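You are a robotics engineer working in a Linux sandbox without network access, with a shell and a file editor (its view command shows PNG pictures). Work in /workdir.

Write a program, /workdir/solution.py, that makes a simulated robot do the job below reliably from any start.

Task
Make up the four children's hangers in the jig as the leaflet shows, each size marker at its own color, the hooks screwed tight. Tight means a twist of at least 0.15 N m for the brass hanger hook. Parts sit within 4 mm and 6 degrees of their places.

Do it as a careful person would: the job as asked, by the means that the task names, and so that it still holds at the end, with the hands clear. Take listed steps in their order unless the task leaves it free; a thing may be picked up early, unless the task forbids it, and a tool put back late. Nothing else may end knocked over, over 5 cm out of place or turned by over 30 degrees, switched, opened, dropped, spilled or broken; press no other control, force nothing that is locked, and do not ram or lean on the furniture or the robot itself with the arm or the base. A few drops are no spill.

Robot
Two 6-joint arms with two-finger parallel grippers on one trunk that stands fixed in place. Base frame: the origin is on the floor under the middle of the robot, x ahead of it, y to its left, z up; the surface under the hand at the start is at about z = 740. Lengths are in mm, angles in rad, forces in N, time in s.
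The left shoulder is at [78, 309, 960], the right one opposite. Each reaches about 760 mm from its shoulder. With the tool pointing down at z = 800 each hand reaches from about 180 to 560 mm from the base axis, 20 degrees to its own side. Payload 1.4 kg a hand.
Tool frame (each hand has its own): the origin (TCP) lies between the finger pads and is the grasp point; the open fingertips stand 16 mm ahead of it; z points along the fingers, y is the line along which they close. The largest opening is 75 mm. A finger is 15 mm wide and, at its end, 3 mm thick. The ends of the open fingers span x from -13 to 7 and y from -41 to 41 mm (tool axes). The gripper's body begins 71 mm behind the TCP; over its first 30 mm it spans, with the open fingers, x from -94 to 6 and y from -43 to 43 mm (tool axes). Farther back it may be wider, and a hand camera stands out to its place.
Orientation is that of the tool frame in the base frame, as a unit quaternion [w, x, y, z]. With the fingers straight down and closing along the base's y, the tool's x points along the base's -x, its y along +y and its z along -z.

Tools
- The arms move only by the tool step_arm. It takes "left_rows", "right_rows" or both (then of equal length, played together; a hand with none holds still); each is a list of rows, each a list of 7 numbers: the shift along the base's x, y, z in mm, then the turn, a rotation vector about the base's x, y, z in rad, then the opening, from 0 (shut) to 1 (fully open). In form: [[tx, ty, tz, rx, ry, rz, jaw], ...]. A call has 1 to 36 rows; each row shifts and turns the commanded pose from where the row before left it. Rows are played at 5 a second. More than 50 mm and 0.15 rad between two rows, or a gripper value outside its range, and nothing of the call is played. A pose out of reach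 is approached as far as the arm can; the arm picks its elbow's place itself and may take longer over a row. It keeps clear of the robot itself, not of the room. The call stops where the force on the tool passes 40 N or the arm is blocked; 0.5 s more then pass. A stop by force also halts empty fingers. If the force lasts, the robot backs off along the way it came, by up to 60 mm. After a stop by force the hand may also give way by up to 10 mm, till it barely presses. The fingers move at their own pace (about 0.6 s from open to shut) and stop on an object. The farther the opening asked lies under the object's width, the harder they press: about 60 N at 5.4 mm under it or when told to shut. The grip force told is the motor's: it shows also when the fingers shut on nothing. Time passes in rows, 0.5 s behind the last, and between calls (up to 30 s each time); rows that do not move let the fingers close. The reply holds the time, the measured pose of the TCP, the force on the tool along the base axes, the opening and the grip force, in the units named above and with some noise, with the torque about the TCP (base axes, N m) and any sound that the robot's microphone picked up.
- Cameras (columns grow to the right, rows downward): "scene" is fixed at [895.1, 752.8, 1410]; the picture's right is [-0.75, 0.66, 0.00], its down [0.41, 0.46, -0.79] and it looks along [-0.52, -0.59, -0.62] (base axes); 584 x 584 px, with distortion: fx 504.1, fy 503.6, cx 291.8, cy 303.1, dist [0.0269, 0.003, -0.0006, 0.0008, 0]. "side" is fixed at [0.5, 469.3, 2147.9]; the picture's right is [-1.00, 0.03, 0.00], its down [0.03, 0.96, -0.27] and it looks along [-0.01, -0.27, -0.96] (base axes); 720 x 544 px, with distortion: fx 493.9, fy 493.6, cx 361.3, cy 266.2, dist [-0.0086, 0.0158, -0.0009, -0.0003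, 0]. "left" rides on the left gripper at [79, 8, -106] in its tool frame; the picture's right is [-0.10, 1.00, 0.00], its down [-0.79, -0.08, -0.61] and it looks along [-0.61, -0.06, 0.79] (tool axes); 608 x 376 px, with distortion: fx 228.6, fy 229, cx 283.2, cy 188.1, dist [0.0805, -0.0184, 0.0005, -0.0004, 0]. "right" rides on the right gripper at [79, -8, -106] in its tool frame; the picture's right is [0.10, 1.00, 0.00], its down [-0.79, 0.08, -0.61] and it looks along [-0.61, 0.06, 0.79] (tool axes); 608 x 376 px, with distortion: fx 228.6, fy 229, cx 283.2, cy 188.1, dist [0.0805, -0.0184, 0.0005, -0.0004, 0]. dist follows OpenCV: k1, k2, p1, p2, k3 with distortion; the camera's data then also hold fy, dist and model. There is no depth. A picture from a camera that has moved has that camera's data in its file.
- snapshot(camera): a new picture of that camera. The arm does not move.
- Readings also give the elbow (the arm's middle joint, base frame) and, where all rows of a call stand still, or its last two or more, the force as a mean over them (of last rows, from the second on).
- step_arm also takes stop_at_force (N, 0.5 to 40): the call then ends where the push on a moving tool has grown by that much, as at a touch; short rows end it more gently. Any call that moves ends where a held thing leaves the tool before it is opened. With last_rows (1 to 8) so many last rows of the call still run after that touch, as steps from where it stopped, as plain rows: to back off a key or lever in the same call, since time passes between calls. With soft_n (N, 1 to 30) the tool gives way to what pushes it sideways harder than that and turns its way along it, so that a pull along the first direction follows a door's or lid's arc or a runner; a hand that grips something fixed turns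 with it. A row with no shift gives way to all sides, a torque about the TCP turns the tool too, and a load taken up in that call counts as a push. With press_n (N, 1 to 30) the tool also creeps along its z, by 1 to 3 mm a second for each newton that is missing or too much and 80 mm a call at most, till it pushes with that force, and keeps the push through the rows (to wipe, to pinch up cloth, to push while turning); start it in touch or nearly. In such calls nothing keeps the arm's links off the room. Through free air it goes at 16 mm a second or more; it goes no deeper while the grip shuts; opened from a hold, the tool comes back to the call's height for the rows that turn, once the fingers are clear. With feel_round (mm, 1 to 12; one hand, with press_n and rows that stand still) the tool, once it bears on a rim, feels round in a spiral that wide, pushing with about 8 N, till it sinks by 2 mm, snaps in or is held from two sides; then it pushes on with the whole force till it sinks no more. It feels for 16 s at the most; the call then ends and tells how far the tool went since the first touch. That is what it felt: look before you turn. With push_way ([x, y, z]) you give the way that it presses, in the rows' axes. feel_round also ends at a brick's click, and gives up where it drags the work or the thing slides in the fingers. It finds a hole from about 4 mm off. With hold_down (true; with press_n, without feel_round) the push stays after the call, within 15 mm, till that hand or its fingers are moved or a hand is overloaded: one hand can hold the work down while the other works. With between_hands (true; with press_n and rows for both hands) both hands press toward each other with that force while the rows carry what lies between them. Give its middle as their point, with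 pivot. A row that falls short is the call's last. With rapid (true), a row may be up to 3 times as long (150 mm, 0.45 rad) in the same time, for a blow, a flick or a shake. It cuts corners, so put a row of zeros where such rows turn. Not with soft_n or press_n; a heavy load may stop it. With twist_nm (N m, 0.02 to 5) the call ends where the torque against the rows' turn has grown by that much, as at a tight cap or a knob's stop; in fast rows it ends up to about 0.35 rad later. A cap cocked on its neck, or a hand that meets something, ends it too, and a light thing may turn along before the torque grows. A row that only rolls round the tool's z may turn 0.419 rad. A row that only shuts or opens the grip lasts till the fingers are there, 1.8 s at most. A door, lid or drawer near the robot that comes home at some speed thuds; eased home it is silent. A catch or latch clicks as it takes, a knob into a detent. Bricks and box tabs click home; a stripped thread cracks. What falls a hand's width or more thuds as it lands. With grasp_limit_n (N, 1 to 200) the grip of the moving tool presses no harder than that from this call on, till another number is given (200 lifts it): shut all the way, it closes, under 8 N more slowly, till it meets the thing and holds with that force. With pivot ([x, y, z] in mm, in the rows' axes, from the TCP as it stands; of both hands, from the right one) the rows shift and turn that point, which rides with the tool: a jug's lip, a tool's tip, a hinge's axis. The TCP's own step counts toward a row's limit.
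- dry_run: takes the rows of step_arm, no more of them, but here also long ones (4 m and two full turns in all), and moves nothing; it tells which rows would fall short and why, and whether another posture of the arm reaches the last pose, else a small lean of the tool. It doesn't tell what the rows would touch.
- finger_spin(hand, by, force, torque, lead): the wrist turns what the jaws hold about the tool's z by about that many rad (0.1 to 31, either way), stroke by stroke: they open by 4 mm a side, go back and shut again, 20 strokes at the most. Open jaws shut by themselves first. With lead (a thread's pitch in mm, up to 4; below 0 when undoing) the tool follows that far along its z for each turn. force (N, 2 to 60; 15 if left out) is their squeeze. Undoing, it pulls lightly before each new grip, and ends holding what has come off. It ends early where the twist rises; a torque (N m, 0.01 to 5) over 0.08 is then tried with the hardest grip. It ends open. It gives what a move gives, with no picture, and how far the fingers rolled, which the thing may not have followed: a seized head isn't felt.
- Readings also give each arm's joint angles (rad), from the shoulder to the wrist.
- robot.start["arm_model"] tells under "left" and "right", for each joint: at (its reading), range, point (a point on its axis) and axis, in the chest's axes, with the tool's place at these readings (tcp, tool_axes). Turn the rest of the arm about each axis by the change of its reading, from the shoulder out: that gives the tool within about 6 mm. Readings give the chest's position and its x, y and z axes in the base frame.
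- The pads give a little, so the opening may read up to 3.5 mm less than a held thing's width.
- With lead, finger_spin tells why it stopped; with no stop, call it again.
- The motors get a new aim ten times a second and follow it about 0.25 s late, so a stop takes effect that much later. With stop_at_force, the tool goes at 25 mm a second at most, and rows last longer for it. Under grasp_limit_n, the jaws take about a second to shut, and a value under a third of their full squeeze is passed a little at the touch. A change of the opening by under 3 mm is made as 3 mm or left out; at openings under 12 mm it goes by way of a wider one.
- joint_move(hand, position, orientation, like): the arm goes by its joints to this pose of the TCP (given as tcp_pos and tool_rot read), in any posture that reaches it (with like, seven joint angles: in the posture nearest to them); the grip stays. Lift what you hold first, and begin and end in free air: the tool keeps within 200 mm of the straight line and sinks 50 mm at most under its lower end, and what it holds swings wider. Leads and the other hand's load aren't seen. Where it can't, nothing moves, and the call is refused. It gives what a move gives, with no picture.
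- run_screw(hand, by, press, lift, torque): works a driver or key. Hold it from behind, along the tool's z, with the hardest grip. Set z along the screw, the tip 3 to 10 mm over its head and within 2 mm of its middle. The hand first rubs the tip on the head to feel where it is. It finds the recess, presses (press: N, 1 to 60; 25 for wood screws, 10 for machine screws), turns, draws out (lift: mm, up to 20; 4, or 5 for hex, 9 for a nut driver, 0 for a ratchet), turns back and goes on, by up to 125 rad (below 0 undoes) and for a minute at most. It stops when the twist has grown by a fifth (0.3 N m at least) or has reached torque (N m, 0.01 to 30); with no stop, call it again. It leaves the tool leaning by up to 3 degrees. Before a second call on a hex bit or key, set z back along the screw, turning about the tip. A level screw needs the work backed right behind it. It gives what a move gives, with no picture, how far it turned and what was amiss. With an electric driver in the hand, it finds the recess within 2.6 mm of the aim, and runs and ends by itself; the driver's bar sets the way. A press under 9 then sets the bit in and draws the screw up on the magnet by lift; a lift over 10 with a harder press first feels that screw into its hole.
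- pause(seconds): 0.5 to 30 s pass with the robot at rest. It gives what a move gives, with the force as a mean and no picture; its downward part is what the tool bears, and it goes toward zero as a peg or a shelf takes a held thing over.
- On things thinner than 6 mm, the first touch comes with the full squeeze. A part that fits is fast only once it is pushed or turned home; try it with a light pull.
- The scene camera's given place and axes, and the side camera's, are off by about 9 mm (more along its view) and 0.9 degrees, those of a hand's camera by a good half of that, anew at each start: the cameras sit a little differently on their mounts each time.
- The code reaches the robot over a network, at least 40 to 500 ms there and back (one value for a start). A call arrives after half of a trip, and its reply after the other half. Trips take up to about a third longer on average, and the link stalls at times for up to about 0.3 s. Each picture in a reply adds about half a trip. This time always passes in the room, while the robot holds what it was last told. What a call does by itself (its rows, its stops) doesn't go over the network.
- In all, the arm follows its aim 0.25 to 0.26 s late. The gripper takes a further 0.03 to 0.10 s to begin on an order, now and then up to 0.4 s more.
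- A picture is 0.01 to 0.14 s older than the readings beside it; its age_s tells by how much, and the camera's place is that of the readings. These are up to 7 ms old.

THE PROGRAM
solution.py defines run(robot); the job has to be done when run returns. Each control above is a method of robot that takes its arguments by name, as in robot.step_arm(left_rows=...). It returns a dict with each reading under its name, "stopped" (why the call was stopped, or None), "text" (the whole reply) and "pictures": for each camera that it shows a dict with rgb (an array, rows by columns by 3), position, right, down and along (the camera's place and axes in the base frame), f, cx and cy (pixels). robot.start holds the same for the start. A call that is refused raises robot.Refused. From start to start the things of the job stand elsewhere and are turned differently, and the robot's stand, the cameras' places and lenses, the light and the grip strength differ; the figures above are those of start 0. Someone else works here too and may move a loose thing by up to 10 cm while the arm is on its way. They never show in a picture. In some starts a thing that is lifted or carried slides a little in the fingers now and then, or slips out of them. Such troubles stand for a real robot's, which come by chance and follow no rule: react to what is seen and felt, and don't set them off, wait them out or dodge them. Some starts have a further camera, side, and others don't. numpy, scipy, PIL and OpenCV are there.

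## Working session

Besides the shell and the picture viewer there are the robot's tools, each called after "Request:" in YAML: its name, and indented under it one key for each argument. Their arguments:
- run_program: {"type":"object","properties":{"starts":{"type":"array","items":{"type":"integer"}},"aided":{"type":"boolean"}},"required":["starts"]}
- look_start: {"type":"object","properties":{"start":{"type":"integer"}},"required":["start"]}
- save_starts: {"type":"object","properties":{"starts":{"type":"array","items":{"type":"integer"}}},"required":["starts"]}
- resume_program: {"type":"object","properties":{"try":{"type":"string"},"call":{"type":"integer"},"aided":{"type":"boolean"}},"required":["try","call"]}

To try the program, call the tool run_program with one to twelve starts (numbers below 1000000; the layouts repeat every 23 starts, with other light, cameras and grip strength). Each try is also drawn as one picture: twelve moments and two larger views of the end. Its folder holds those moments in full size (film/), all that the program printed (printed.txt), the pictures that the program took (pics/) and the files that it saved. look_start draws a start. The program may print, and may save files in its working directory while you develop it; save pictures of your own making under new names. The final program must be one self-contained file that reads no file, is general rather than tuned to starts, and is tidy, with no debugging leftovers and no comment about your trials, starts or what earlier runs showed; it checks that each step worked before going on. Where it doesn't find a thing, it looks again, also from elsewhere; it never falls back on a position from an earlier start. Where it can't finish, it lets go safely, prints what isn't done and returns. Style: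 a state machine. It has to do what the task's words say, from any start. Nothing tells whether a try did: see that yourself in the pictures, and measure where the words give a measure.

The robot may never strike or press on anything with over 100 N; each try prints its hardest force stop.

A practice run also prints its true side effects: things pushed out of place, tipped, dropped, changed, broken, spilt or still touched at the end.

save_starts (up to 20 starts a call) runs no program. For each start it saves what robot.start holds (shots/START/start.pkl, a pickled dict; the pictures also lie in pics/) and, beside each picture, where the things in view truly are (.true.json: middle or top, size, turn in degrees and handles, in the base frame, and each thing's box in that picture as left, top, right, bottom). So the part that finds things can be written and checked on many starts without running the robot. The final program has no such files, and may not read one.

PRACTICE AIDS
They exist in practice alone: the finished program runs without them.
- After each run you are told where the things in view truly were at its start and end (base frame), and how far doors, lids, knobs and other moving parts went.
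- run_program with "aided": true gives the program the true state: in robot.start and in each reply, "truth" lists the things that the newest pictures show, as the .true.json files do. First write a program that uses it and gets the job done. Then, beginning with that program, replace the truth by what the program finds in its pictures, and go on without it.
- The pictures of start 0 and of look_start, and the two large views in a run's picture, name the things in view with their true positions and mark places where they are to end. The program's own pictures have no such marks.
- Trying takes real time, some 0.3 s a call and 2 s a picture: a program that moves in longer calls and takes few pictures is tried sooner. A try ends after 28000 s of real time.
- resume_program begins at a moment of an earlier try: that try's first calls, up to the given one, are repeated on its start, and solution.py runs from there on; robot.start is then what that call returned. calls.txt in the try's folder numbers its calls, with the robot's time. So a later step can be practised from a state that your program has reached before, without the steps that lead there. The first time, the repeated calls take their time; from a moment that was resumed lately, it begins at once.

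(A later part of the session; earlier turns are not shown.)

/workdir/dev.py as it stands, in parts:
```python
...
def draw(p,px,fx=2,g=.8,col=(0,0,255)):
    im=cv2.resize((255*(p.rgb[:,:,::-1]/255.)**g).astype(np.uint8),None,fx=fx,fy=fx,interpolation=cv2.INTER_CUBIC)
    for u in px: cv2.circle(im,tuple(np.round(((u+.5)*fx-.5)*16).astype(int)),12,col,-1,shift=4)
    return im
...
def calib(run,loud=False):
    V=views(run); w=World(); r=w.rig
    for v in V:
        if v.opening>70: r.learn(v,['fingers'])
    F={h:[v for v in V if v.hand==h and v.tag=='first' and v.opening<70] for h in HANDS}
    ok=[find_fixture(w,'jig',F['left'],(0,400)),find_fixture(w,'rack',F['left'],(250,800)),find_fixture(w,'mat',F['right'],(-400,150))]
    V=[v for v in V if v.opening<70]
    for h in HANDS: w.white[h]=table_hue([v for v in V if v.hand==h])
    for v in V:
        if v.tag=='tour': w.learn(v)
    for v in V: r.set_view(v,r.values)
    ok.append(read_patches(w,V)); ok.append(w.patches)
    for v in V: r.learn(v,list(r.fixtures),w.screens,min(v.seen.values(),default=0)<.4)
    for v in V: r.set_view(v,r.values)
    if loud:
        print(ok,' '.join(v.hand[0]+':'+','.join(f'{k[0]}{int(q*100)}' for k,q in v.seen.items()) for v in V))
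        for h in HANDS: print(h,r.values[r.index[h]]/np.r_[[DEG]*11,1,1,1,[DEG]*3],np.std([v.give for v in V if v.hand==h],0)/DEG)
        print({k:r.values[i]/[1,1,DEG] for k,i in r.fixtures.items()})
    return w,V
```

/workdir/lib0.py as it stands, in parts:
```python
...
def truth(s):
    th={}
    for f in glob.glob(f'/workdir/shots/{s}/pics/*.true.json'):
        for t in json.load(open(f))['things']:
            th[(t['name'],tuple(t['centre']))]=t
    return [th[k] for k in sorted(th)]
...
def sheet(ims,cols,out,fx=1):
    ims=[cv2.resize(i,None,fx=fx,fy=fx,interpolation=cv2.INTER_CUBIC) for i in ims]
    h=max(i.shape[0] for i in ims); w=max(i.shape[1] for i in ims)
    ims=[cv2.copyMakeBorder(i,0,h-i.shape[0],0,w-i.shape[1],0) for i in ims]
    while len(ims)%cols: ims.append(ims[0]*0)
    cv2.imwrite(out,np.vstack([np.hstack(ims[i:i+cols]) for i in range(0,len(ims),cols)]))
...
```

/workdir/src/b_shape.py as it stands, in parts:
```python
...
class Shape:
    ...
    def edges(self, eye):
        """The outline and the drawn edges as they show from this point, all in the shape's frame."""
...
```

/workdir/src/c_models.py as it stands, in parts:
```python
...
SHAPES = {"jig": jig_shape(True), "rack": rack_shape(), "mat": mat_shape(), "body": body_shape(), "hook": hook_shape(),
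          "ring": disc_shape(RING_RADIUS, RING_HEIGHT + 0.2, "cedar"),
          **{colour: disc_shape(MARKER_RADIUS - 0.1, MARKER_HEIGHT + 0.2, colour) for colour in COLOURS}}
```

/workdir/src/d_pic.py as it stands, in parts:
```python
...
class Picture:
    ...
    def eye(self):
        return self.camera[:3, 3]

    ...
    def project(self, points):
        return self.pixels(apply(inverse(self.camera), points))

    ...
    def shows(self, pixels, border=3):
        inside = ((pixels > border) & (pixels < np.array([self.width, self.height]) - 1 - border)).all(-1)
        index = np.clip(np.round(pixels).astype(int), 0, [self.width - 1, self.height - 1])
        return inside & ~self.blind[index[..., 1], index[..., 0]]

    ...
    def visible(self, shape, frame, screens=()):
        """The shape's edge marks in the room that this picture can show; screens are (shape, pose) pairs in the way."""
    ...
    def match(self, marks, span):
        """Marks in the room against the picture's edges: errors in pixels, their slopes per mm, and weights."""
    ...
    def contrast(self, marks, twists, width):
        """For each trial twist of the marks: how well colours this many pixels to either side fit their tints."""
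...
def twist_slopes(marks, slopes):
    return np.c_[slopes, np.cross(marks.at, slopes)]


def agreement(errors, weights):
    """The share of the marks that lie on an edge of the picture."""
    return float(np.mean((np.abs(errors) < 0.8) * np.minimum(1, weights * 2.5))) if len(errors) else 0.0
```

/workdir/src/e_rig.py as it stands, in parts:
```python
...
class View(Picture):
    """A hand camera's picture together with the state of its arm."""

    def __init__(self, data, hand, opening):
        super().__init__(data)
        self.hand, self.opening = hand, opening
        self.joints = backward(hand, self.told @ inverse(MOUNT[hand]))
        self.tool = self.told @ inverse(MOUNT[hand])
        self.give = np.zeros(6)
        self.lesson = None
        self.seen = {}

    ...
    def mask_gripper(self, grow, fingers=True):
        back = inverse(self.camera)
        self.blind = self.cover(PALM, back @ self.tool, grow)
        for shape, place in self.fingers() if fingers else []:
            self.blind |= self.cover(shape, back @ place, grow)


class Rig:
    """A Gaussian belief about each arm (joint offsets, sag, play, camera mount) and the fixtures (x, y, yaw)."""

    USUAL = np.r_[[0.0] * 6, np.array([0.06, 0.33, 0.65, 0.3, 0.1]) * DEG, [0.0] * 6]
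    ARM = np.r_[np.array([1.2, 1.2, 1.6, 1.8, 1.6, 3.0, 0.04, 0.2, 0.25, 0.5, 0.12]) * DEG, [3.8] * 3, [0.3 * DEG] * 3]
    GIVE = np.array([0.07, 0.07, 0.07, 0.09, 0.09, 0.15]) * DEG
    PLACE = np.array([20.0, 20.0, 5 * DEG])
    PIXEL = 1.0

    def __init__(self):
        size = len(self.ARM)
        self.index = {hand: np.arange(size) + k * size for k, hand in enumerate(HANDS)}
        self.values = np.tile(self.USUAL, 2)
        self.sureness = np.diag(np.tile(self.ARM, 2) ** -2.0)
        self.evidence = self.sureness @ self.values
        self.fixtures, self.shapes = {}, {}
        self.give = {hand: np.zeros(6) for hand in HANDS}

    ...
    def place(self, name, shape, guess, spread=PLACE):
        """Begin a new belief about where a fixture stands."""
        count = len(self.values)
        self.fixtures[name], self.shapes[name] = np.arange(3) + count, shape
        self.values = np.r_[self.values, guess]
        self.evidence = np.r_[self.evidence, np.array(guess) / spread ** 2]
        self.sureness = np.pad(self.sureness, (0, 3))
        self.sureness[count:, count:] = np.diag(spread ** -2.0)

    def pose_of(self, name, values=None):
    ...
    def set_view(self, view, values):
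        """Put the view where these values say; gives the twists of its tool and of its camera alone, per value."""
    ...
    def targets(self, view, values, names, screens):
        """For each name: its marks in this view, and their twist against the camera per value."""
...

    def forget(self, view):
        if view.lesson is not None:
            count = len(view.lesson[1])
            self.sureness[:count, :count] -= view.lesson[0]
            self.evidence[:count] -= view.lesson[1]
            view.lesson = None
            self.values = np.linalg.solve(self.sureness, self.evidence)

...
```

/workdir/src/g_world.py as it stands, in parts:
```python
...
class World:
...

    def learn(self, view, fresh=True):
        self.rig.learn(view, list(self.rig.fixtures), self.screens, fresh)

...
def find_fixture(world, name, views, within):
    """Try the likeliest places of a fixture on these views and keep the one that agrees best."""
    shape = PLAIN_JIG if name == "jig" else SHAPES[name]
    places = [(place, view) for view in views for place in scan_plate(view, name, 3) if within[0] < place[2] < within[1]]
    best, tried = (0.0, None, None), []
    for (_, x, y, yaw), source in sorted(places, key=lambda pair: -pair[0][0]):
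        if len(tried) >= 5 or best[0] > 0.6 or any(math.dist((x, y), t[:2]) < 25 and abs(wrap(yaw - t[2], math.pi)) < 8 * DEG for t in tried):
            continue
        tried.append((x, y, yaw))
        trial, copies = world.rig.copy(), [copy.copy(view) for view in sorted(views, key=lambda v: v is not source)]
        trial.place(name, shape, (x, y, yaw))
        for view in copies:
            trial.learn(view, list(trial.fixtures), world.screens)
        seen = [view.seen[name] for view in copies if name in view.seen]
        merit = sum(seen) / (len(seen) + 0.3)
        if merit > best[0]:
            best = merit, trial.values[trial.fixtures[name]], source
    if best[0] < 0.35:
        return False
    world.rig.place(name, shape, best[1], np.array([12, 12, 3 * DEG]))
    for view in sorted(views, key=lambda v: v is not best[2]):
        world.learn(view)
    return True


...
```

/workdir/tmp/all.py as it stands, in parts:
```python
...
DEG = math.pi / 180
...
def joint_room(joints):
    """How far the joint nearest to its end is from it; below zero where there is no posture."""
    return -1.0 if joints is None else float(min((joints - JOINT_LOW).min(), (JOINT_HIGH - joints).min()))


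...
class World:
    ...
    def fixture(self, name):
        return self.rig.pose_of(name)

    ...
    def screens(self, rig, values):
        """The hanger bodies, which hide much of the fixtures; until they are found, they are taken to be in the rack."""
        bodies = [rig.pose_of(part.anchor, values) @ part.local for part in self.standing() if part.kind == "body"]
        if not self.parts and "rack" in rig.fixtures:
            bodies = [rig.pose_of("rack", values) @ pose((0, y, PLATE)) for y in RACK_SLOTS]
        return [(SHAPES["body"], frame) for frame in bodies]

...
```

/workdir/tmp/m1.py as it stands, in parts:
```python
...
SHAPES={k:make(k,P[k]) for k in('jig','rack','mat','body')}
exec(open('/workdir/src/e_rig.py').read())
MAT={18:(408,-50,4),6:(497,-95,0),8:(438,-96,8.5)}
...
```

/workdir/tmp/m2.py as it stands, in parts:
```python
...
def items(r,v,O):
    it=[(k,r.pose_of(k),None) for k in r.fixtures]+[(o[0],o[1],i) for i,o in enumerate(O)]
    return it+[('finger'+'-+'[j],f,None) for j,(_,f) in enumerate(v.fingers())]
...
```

View /workdir/tmp/a.png

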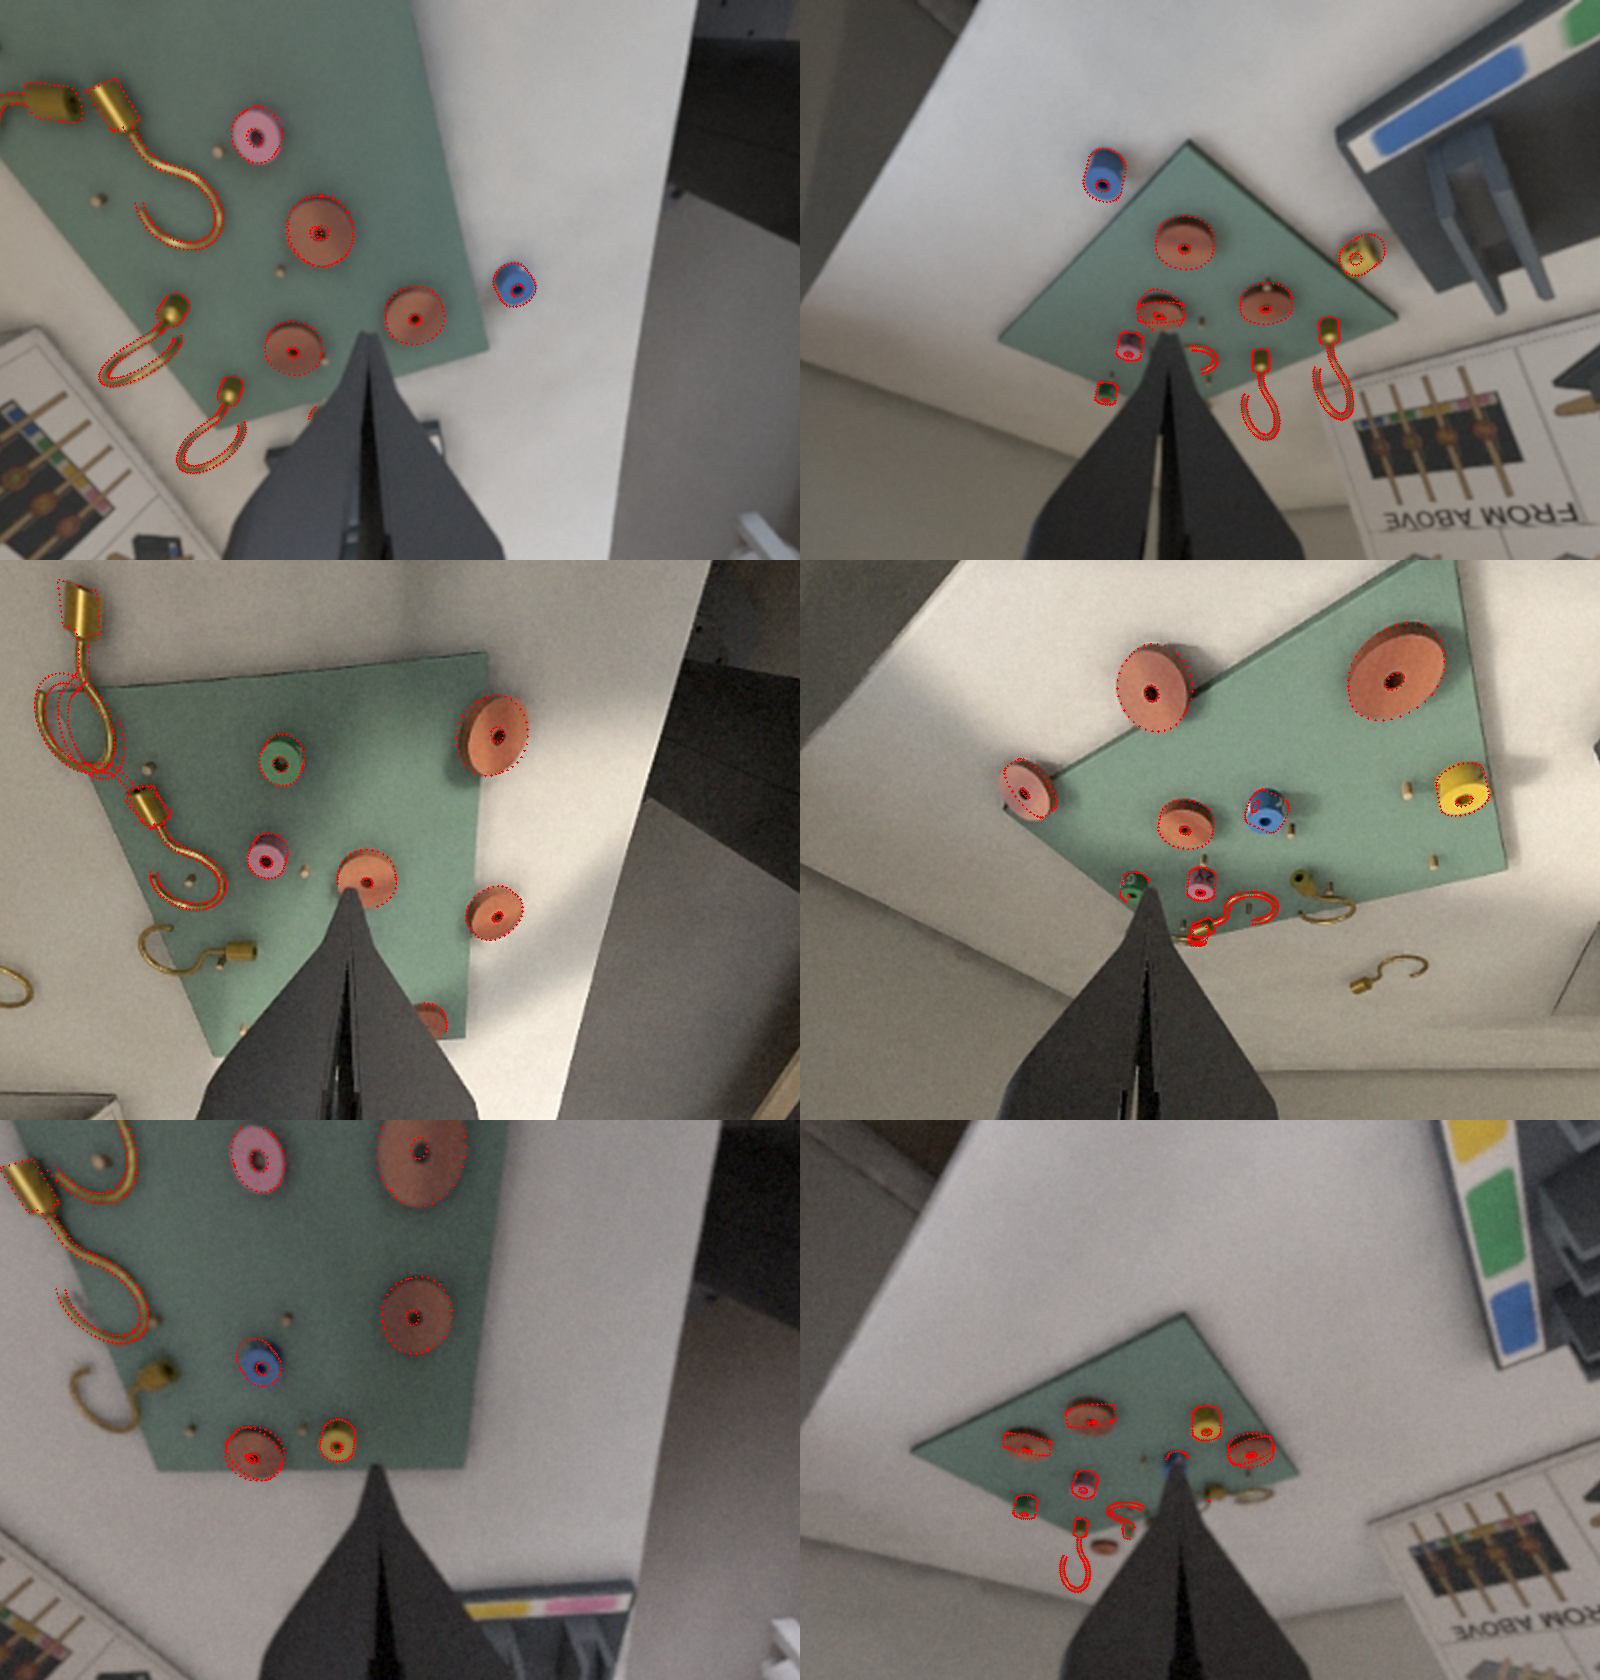

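```bash
cd /workdir && cat > tmp/t6.py <<'E'
import sys; sys.path.insert(0,'/workdir')
from dev import *
for s in (16,):
    w,V=calib(f'009_start{s}'); r=w.rig
    for v in V: print(v.hand[0],v.tag,(v.joints/DEG).round(),round(joint_room(v.joints),2),(v.give/DEG),{k:round(q,2) for k,q in v.seen.items()})
    L=[v for v in V if v.hand=='left']
    sheet([draw(v,np.vstack([v.project(v.visible(SHAPES[n],w.fixture(n),w.screens(r,r.values)).at) for n in w.rig.fixtures]),1)[:290] for v in L[:9]],3,'tmp/a.png')
E
python3 tmp/t6.py
```

```text
l first [-33.  35.  66.  79.  90. -33.] 0.16 [ 0.   -0.01 -0.02 -0.04  0.01 -0.02] {'jig': 0.56, 'rack': 0.54}
l first [-15.  21.  88.  72.  90. -15.] 0.28 [ 0.07  0.06  0.05 -0.05  0.16 -0.32] {'jig': 0.45, 'rack': 0.03, 'mat': 0.7}
l first [ 9. 20. 89. 71. 90.  9.] 0.29 [ 0.01 -0.05 -0.04 -0.01 -0.07  0.09] {'jig': 0.32, 'rack': 0.55, 'mat': 0.15}
l tour [-26.  40.  69.  71.  90.  44.] 0.29 [-0.05 -0.07 -0.09 -0.12  0.04  0.02] {'rack': 0.67}
l tour [ -3.  17. 103.  52. 117.  29.] 0.63 [-0.21  0.03  0.05  0.06  0.22  0.1 ] {'rack': 0.77}
l tour [-18.  49.  54.  83.  85. -38.] 0.09 [ 0.21 -0.03 -0.02  0.    0.05  0.06] {'jig': 0.45, 'rack': 0.34, 'mat': 0.52}
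l tour [  6.  36.  73.  72.  80. -65.] 0.27 [ 0.21  0.   -0.    0.   -0.24 -0.08] {'jig': 0.15, 'rack': 0.77}
l tour [ 22.   7. 116.  34.  80. -21.] 0.94 [ 0.04 -0.    0.03  0.08  0.01 -0.06] {'jig': 0.34, 'mat': 0.52}
l tour [ 25.  41.  69.  74. 106.  16.] 0.25 [-0.12  0.03 -0.02 -0.08  0.2   0.08] {'jig': 0.12, 'rack': 0.57, 'mat': 0.62}
l tour [16. 29. 86. 64. 95. 76.] 0.42 [-0.    0.05  0.08  0.02  0.06 -0.03] {'jig': 0.35, 'rack': 0.58}
l tour [ -4. -24. 143.  31.  88.  -3.] 0.56 [-0.08 -0.    0.04 -0.09  0.12 -0.01] {'jig': 0.45, 'rack': 0.3, 'mat': 0.46}
r first [14. 21. 87. 72. 90. 14.] 0.28 [ 0.04 -0.04 -0.03 -0.03 -0.13  0.09] {'jig': 0.17, 'rack': 0.08, 'mat': 0.71}
r first [33. 35. 67. 78. 90. 32.] 0.17 [ 0.08 -0.05 -0.04  0.   -0.07  0.22] {'jig': 0.6, 'rack': 0.91, 'mat': 0.68}
r first [44. 44. 53. 77. 90. 44.] 0.19 [ 0.06  0.02 -0.03 -0.03  0.11  0.09] {'jig': 0.64, 'rack': 0.93, 'mat': 0.63}
r tour [ 42.  54.  42.  69.  84. -32.] 0.32 [ 0.01  0.04 -0.02 -0.09  0.07 -0.22] {'jig': 0.6, 'rack': 0.94}
r tour [32. 28. 92. 38. 72. -8.] 0.87 [-0.06  0.02  0.01 -0.02  0.03 -0.21] {'jig': 0.58, 'rack': 0.99, 'mat': 0.8}
r tour [ 42.  58.  40.  86. 107.  11.] 0.03 [0.03 0.03 0.02 0.03 0.01 0.15] {'jig': 0.62, 'rack': 0.97, 'mat': 0.67}
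r tour [ 27.  46.  58.  75.  90. -48.] 0.22 [-0.01 -0.04 -0.01  0.02  0.01  0.04] {'jig': 0.66, 'mat': 0.74}
r tour [ 38.   5. 118.  37. 105.  35.] 0.88 [-0.03  0.03  0.05  0.04  0.03  0.04] {'jig': 0.51, 'rack': 0.92, 'mat': 0.64}
r tour [-4. 37. 76. 72. 70. 17.] 0.28 [0. 0. 0. 0. 0. 0.] {'jig': 0.08, 'mat': 0.13}
r tour [23. 35. 78. 68. 95. 93.] 0.35 [-0.1   0.01 -0.02 -0.07  0.08  0.06] {'mat': 0.76}
r tour [ 48.  42.  63.  79. 114.  94.] 0.16 [ 0.14 -0.01  0.02  0.06 -0.06 -0.03] {'jig': 0.7, 'mat': 0.66}
```

View /workdir/tmp/a.png

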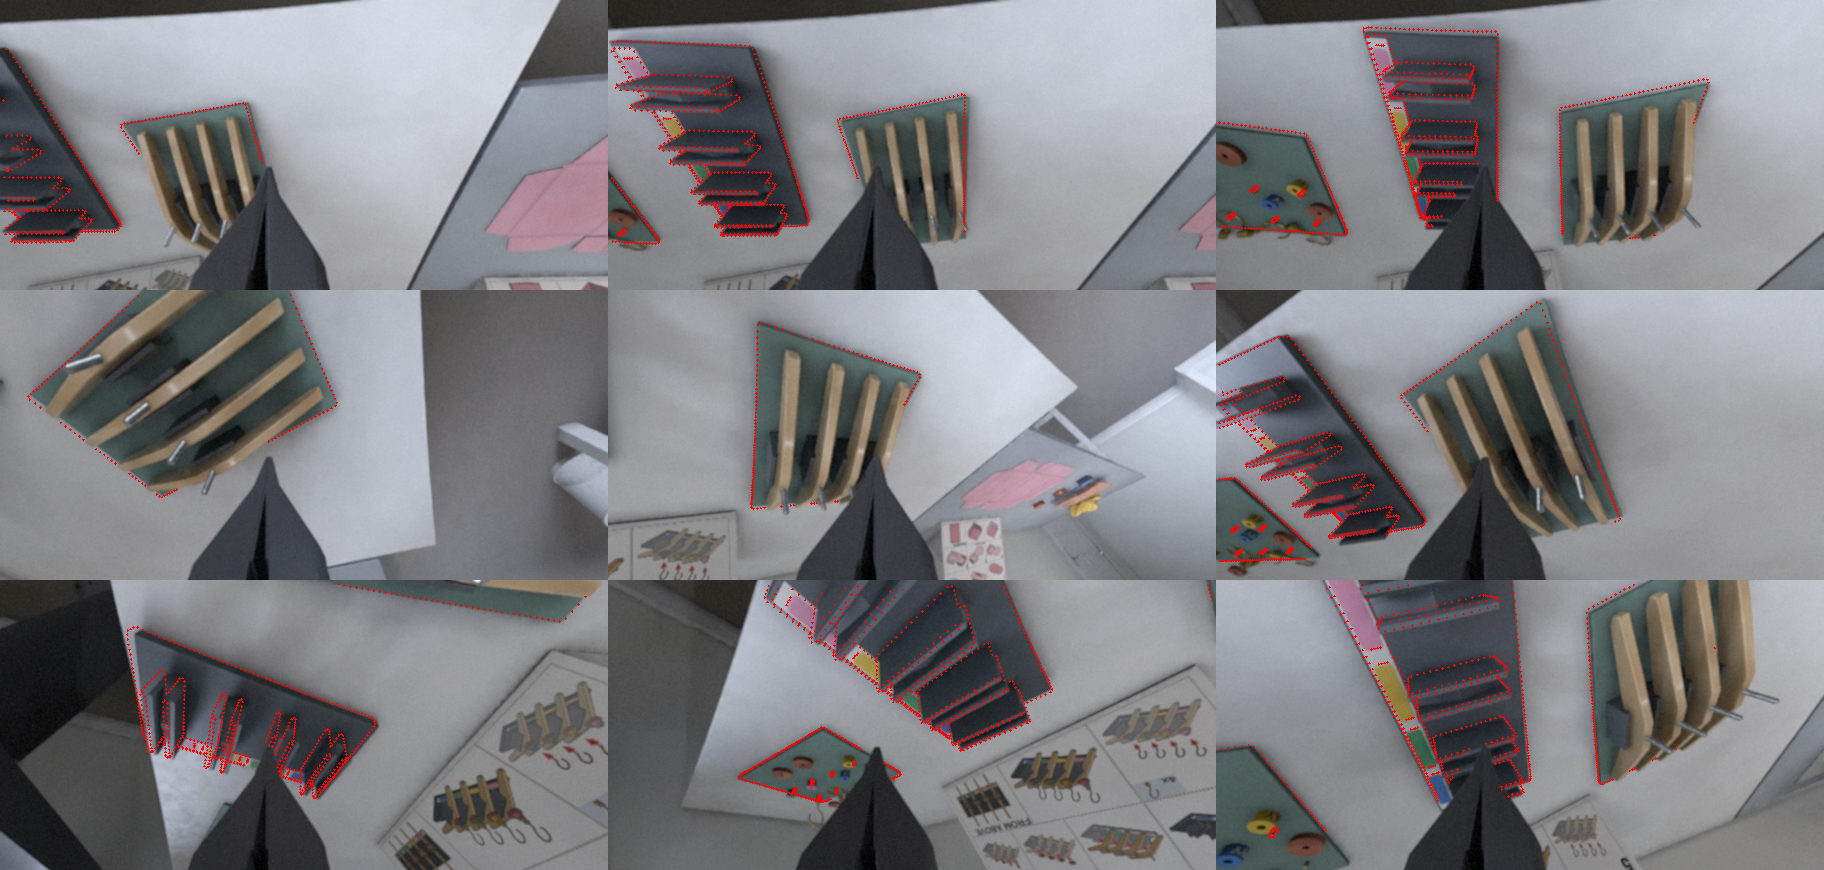

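```bash
cd /workdir && python3 - <<'E'
s=open('src/e_rig.py').read()
i=s.index('    def forget(self, view):')
s=s[:i]+'''    def solve(self):
        """Weigh all lessons together; one that is at odds with the rest counts for less."""
        size = len(self.values)
        lessons = [(np.pad(rows, ((0, 0), (0, size - rows.shape[1]))), sides) for rows, sides in self.lessons.values()]
        for strictness in (0.0, 0.05, 0.3, 0.3):
            self.sureness, evidence = np.diag(self.spread ** -2.0), self.usual / self.spread ** 2
            for rows, sides in lessons:
                weight = 1 / (1 + strictness * np.mean((rows @ self.values - sides) ** 2)) ** 1.5
                self.sureness += weight * rows.T @ rows
                evidence += weight * rows.T @ sides
            self.values = np.linalg.solve(self.sureness, evidence)

    def search(self, view, names, screens, state, spread, random):
        """Where the belief is vague, move the state to the best of many trial alignments."""
        for name in names:
            view.give = state[-6:]
            target = self.targets(view, state[:-6], [name], screens).get(name)
            if target is None:
                continue
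            marks, twists = target
            marks = marks[marks.tint.any(1)]
            marks = marks[::max(1, len(marks) // 90)]
            cover = twists @ spread @ twists.T
            trials = random.multivariate_normal(np.zeros(6), cover, 1200, method="eigh")
            moves = view.project(marks.at + trials[:40, None, :3] + np.cross(trials[:40, None, 3:], marks.at)) - view.project(marks.at)
            doubt = math.sqrt(np.mean(moves ** 2)) if len(marks) > 15 else 0.0
            if doubt < 1.2:
                continue
            width, best, scale = float(np.clip(0.5 * doubt, 2, 10)), np.zeros((1, 6)), 1.0
            for _ in range(5):
                tried = np.vstack([best, best[random.integers(len(best), size=len(trials))] + trials * scale])
                merit = view.contrast(marks, tried, width)
                best = tried[np.argsort(-merit)[:10]]
                trials = random.permutation(trials)[:500]
                width, scale = max(1.5, 0.62 * width), 0.55 * scale
            if merit.max() > 0.3:
                gain = spread @ twists.T @ np.linalg.inv(cover + 1e-9 * np.diag(np.diag(cover)))
                state = state + gain @ best[0]
                spread = spread - 0.97 * gain @ twists @ spread
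        return state

    def align(self, view, names, screens, state, prior):
        """Lay the fixtures on the view's edges. Gives a merit, how well each agrees, and equations for the state."""
        mean, seen = np.r_[self.values, np.zeros(6)], {}
        for span in (4, 3, 2.5, 2, 2):
            view.give = state[-6:]
            rows, sides, merit, seen = [np.zeros((0, len(mean)))], [np.zeros(0)], 0.0, {}
            for name, (marks, twists) in self.targets(view, state[:-6], names, screens).items():
                errors, slopes, weights = view.match(marks, span)
                seen[name] = agreement(errors, weights)
                merit += seen[name] * math.sqrt(len(marks))
                if span > 2 or seen[name] > 0.38:
                    roots = np.sqrt(weights / (1 + weights.sum() / 150)) / self.PIXEL
                    q, r = np.linalg.qr(twist_slopes(marks, slopes) * roots[:, None])
                    rows.append(r @ twists)
                    sides.append(rows[-1] @ state - q.T @ (errors * roots))
            rows, sides = np.vstack(rows), np.concatenate(sides)
            state = np.linalg.solve(prior + rows.T @ rows, prior @ mean + rows.T @ sides)
        return merit, seen, rows, sides

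    def learn(self, view, names, screens=lambda rig, values: []):
        """Align the view with these fixtures and keep what it shows. view.seen tells how well each agreed."""
        starts = [] if view.number not in self.lessons else [np.r_[self.values, view.give]]
        self.lessons.pop(view.number, None)
        self.solve()
        mean, random, results = np.r_[self.values, np.zeros(6)], np.random.default_rng(view.number), []
        self.set_view(view, self.values)
        view.mask_gripper(4, "fingers" not in names)
        for doubt in (1.3, 1.3, 2.0, 3.0):
            prior = np.pad(self.sureness / doubt ** 2, (0, 6))
            prior[-6:, -6:] = np.diag((2 * doubt * self.GIVE) ** -2.0)
            state = starts.pop() if starts else self.search(view, random.permutation(names), screens, mean, np.linalg.inv(prior), random)
            results.append(self.align(view, names, screens, state, prior))
            if min(results[-1][1].values(), default=1) > 0.52:
                break
        _, view.seen, rows, sides = max(results, key=lambda result: result[0])
        play = rows[:, -6:] * self.GIVE
        whiten = np.linalg.inv(np.linalg.cholesky(np.eye(len(rows)) + play @ play.T))
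        if len(rows):
            self.lessons[view.number] = whiten @ rows[:, :-6], whiten @ sides
            self.solve()
        view.give = self.GIVE * (play.T @ whiten.T @ whiten @ (sides - rows[:, :-6] @ self.values))
        self.give[view.hand] = view.give
        self.set_view(view, self.values)
        view.mask_gripper(3)
'''
def sub(a,b):
    global s; assert a in s,a; s=s.replace(a,b,1)
sub('''        self.values = np.tile(self.USUAL, 2)
        self.sureness = np.diag(np.tile(self.ARM, 2) ** -2.0)
        self.evidence = self.sureness @ self.values
        self.fixtures, self.shapes = {}, {}
''','''        self.usual, self.spread = np.tile(self.USUAL, 2), np.tile(self.ARM, 2)
        self.values, self.sureness = self.usual, np.diag(self.spread ** -2.0)
        self.fixtures, self.shapes, self.lessons = {}, {}, {}
''')
sub('''        count = len(self.values)
        self.fixtures[name], self.shapes[name] = np.arange(3) + count, shape
        self.values = np.r_[self.values, guess]
        self.evidence = np.r_[self.evidence, np.array(guess) / spread ** 2]
        self.sureness = np.pad(self.sureness, (0, 3))
        self.sureness[count:, count:] = np.diag(spread ** -2.0)
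''','''        self.fixtures[name], self.shapes[name] = np.arange(3) + len(self.values), shape
        self.usual, self.spread, self.values = np.r_[self.usual, guess], np.r_[self.spread, spread], np.r_[self.values, guess]
        self.solve()
''')
sub('''        self.give = np.zeros(6)
        self.lesson = None
''','''        self.number, self.give = next(View.numbers), np.zeros(6)
''')
sub('''    def __init__(self, data, hand, opening):''','''    numbers = itertools.count()

    def __init__(self, data, hand, opening):''')
sub('PIXEL = 1.0','PIXEL = 0.8')
open('src/e_rig.py','w').write(s)
s=open('src/g_world.py').read()
sub('''    def learn(self, view, fresh=True):
        self.rig.learn(view, list(self.rig.fixtures), self.screens, fresh)''','''    def learn(self, view):
        self.rig.learn(view, list(self.rig.fixtures), self.screens)''')
sub('best[1], np.array([12, 12, 3 * DEG]))','best[1])')
open('src/g_world.py','w').write(s)
s=open('dev.py').read()
sub("r.learn(v,list(r.fixtures),w.screens,min(v.seen.values(),default=0)<.4)","w.learn(v)")
open('dev.py','w').write(s)
E
cat > tmp/t3.py <<'E'
import sys; sys.path.insert(0,'/workdir')
from dev import *
for s in map(int,sys.argv[1:]):
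    t0=time.time(); w,V=calib(f'009_start{s}',True); T=truth(s); r=w.rig; print(s,[(t['centre'],t['yaw']) for t in T if 'jig' in t['name']],np.mean([t['centre'] for t in T if 'body' in t['name']],0),round(time.time()-t0,1))
    print('chi',np.array([np.mean((a@r.values[:a.shape[1]]-b)**2) for a,b in r.lessons.values()]).round(1))
E
python3 tmp/t3.py 0 1 > tmp/o1 & python3 tmp/t3.py 7 16; wait; cat tmp/o1
```

```text
[True, True, True, True, ['pink', 'yellow', 'green', 'blue']] l:j67,r96,m93 l:j66,r99,m89 l:j70,r92,m78 l:j77,r82 l:j79,r94 l:j68,r97,m69 l:j72,m84 l:j79,m70 l:j87,r85,m75 l:j78,m80 l:j68,r96,m66 r:j74,m81 r:j82,r99,m78 r:j85,r97,m79 r:j83,m88 r:j65,r100,m80 r:j84,m77 r:m82 r:j75,m74 r:j73,m82 r:m81 r:j63,m86
left [-0.32 -0.67 -1.22 -0.18 -1.48  2.65  0.06  0.28  0.65  0.49  0.13 -3.29 -1.25 -7.57 -0.12 -0.03 -0.13] [0.08 0.07 0.03 0.09 0.12 0.08]
right [-0.24  0.11 -1.84  1.16  0.72 -4.69  0.04  0.36  0.72 -0.16  0.13  5.92 -0.47  5.17  0.1   0.08  0.14] [0.02 0.05 0.05 0.06 0.11 0.15]
{'jig': array([536.79, 278.94, 237.82]), 'rack': array([516.04, 559.07,  -7.18]), 'mat': array([496.9 , -50.72,  -0.31])}
7 [([536.0, 284.0, 771.0], -122.0)] [513.25 563.25 795.  ] 9.0
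chi [0.4 0.1 0.3 0.1 1.7 0.5 0.3 1.3 0.3 1.  0.6 1.3 0.9 0.5 0.3 0.5 0.3 0.6 0.7 0.6 0.3 0.1 0.5 1.6 0.3 0.8]
[True, True, True, True, ['pink', 'yellow', 'green', 'blue']] l:j60,r94 l:j65,r98,m73 l:j65,r97,m70 l:r90 l:r87 l:j58,r84,m63 l:j62,r87 l:j70,m65 l:j77,r90,m72 l:j73,r100 l:j63,r96,m66 r:j60,r79,m73 r:j67,r96,m68 r:j72,r97,m64 r:j65,r94 r:j58,r99,m79 r:j64,r100,m69 r:j69,m73 r:j55,r95,m63 r:j56,m65 r:m76 r:j82,m67
left [-1.15 -1.04 -0.31 -1.38  0.23  1.4   0.07  0.23  0.66  0.05  0.14  8.54 -4.25  2.33 -0.3   0.05 -0.1 ] [0.06 0.05 0.05 0.09 0.13 0.09]
right [ 0.65 -0.56 -1.82 -2.27  0.38  3.82  0.06  0.36  0.57  0.03  0.12 -2.36 -4.87 -1.41  0.16  0.27  0.31] [0.05 0.06 0.05 0.07 0.11 0.12]
{'jig': array([455.04, 176.93,  -3.92]), 'rack': array([536.55, 437.63,   7.49]), 'mat': array([ 506.22, -172.94,  -10.88])}
16 [([451.0, 169.0, 771.0], -5.0)] [535. 427. 795.] 17.5
chi [168.7   0.6   0.3   1.2   0.6   0.3   2.2   0.7   1.2   0.5   1.3   0.7   0.3   0.3   0.7   0.3   0.5   0.4   0.4   0.4   0.3   0.4   2.5   0.7   0.7]
[True, True, True, True, ['pink', 'yellow', 'green', 'blue']] l:j56,r92 l:j62,r92,m56 l:j61,r99,m64 l:r89 l:j52,r95 l:j59,r89,m55 l:j75,r91,m98 l:j55,m67 l:j65,r85,m65 l:j66,r93 l:j52,r93,m55 r:j73,m71 r:j77,r83,m79 r:j68,r89,m76 r:j81,r89,m69 r:j59,r100,m70 r:j77,m75 r:m75 r:j62,m74 r:j69,m76 r:m77 r:j59,m75
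left [ 0.65 -1.27 -0.8  -2.08 -0.56  1.3   0.08  0.27  0.66  0.53  0.11 -7.05 -3.7   4.11 -0.23 -0.12  0.09] [0.05 0.07 0.05 0.08 0.12 0.07]
right [-1.61 -0.25 -1.27  1.04  0.07  3.19  0.04  0.35  0.82  0.37  0.12  1.76 -2.17  2.45 -0.15 -0.36 -0.46] [0.05 0.05 0.05 0.07 0.06 0.13]
{'jig': array([513.71, 161.71, 268.82]), 'rack': array([532.06, 416.82,  -0.07]), 'mat': array([ 516.16, -156.78,    6.  ])}
0 [([508.0, 170.0, 771.0], -90.0)] [520.25 425.   795.  ] 15.6
chi [0.1 0.  0.2 0.1 1.6 0.8 0.8 2.2 0.4 0.8 0.5 1.3 0.5 0.6 0.9 0.4 0.3 0.6 0.6 0.3 0.3 0.2 0.4 1.2 0.6 0.6]
[True, True, True, True, ['pink', 'yellow', 'green', 'blue']] l:j67,r94 l:j74,r93,m80 l:j84,r89,m81 l:r85 l:j52,r96 l:j64,r71,m70 l:j73,m77 l:j87,m68 l:j82,r80,m78 l:j77,r100 l:j68,r98,m73 r:j70,m78 r:j79,r80,m80 r:j84,r88,m84 r:j74,m72 r:j67,r96,m86 r:j67,m31 r:m79 r:j71,r84,m77 r:j66,m81 r:m87 r:j94,m81
left [ 2.09 -0.88 -0.98 -1.85 -0.88  0.69  0.07  0.24  0.55  0.56  0.12 -0.37  0.35  4.25  0.15  0.18 -0.33] [0.06 0.07 0.03 0.06 0.09 0.06]
right [-1.93  0.16 -1.15  3.94  2.47 -0.25  0.01  0.34  0.52 -0.12  0.11  3.55 -1.17  0.3  -0.54  0.47  0.02] [0.22 0.06 0.12 0.25 0.2  0.28]
{'jig': array([488.27, 190.48, -14.17]), 'rack': array([494.71, 435.02,   5.79]), 'mat': array([ 485.53, -165.83,   -2.58])}
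1 [([485.0, 210.0, 771.0], -12.0)] [479.   453.75 795.  ] 22.9
chi [ 0.8  0.1  0.8  0.1  2.   0.7  0.5  3.2  0.8  0.6  0.3  0.9  0.5  0.7  0.3  0.6  0.3  0.8 18.1  1.6 20.8  5.1  0.5  1.1  0.9  1.1]
```

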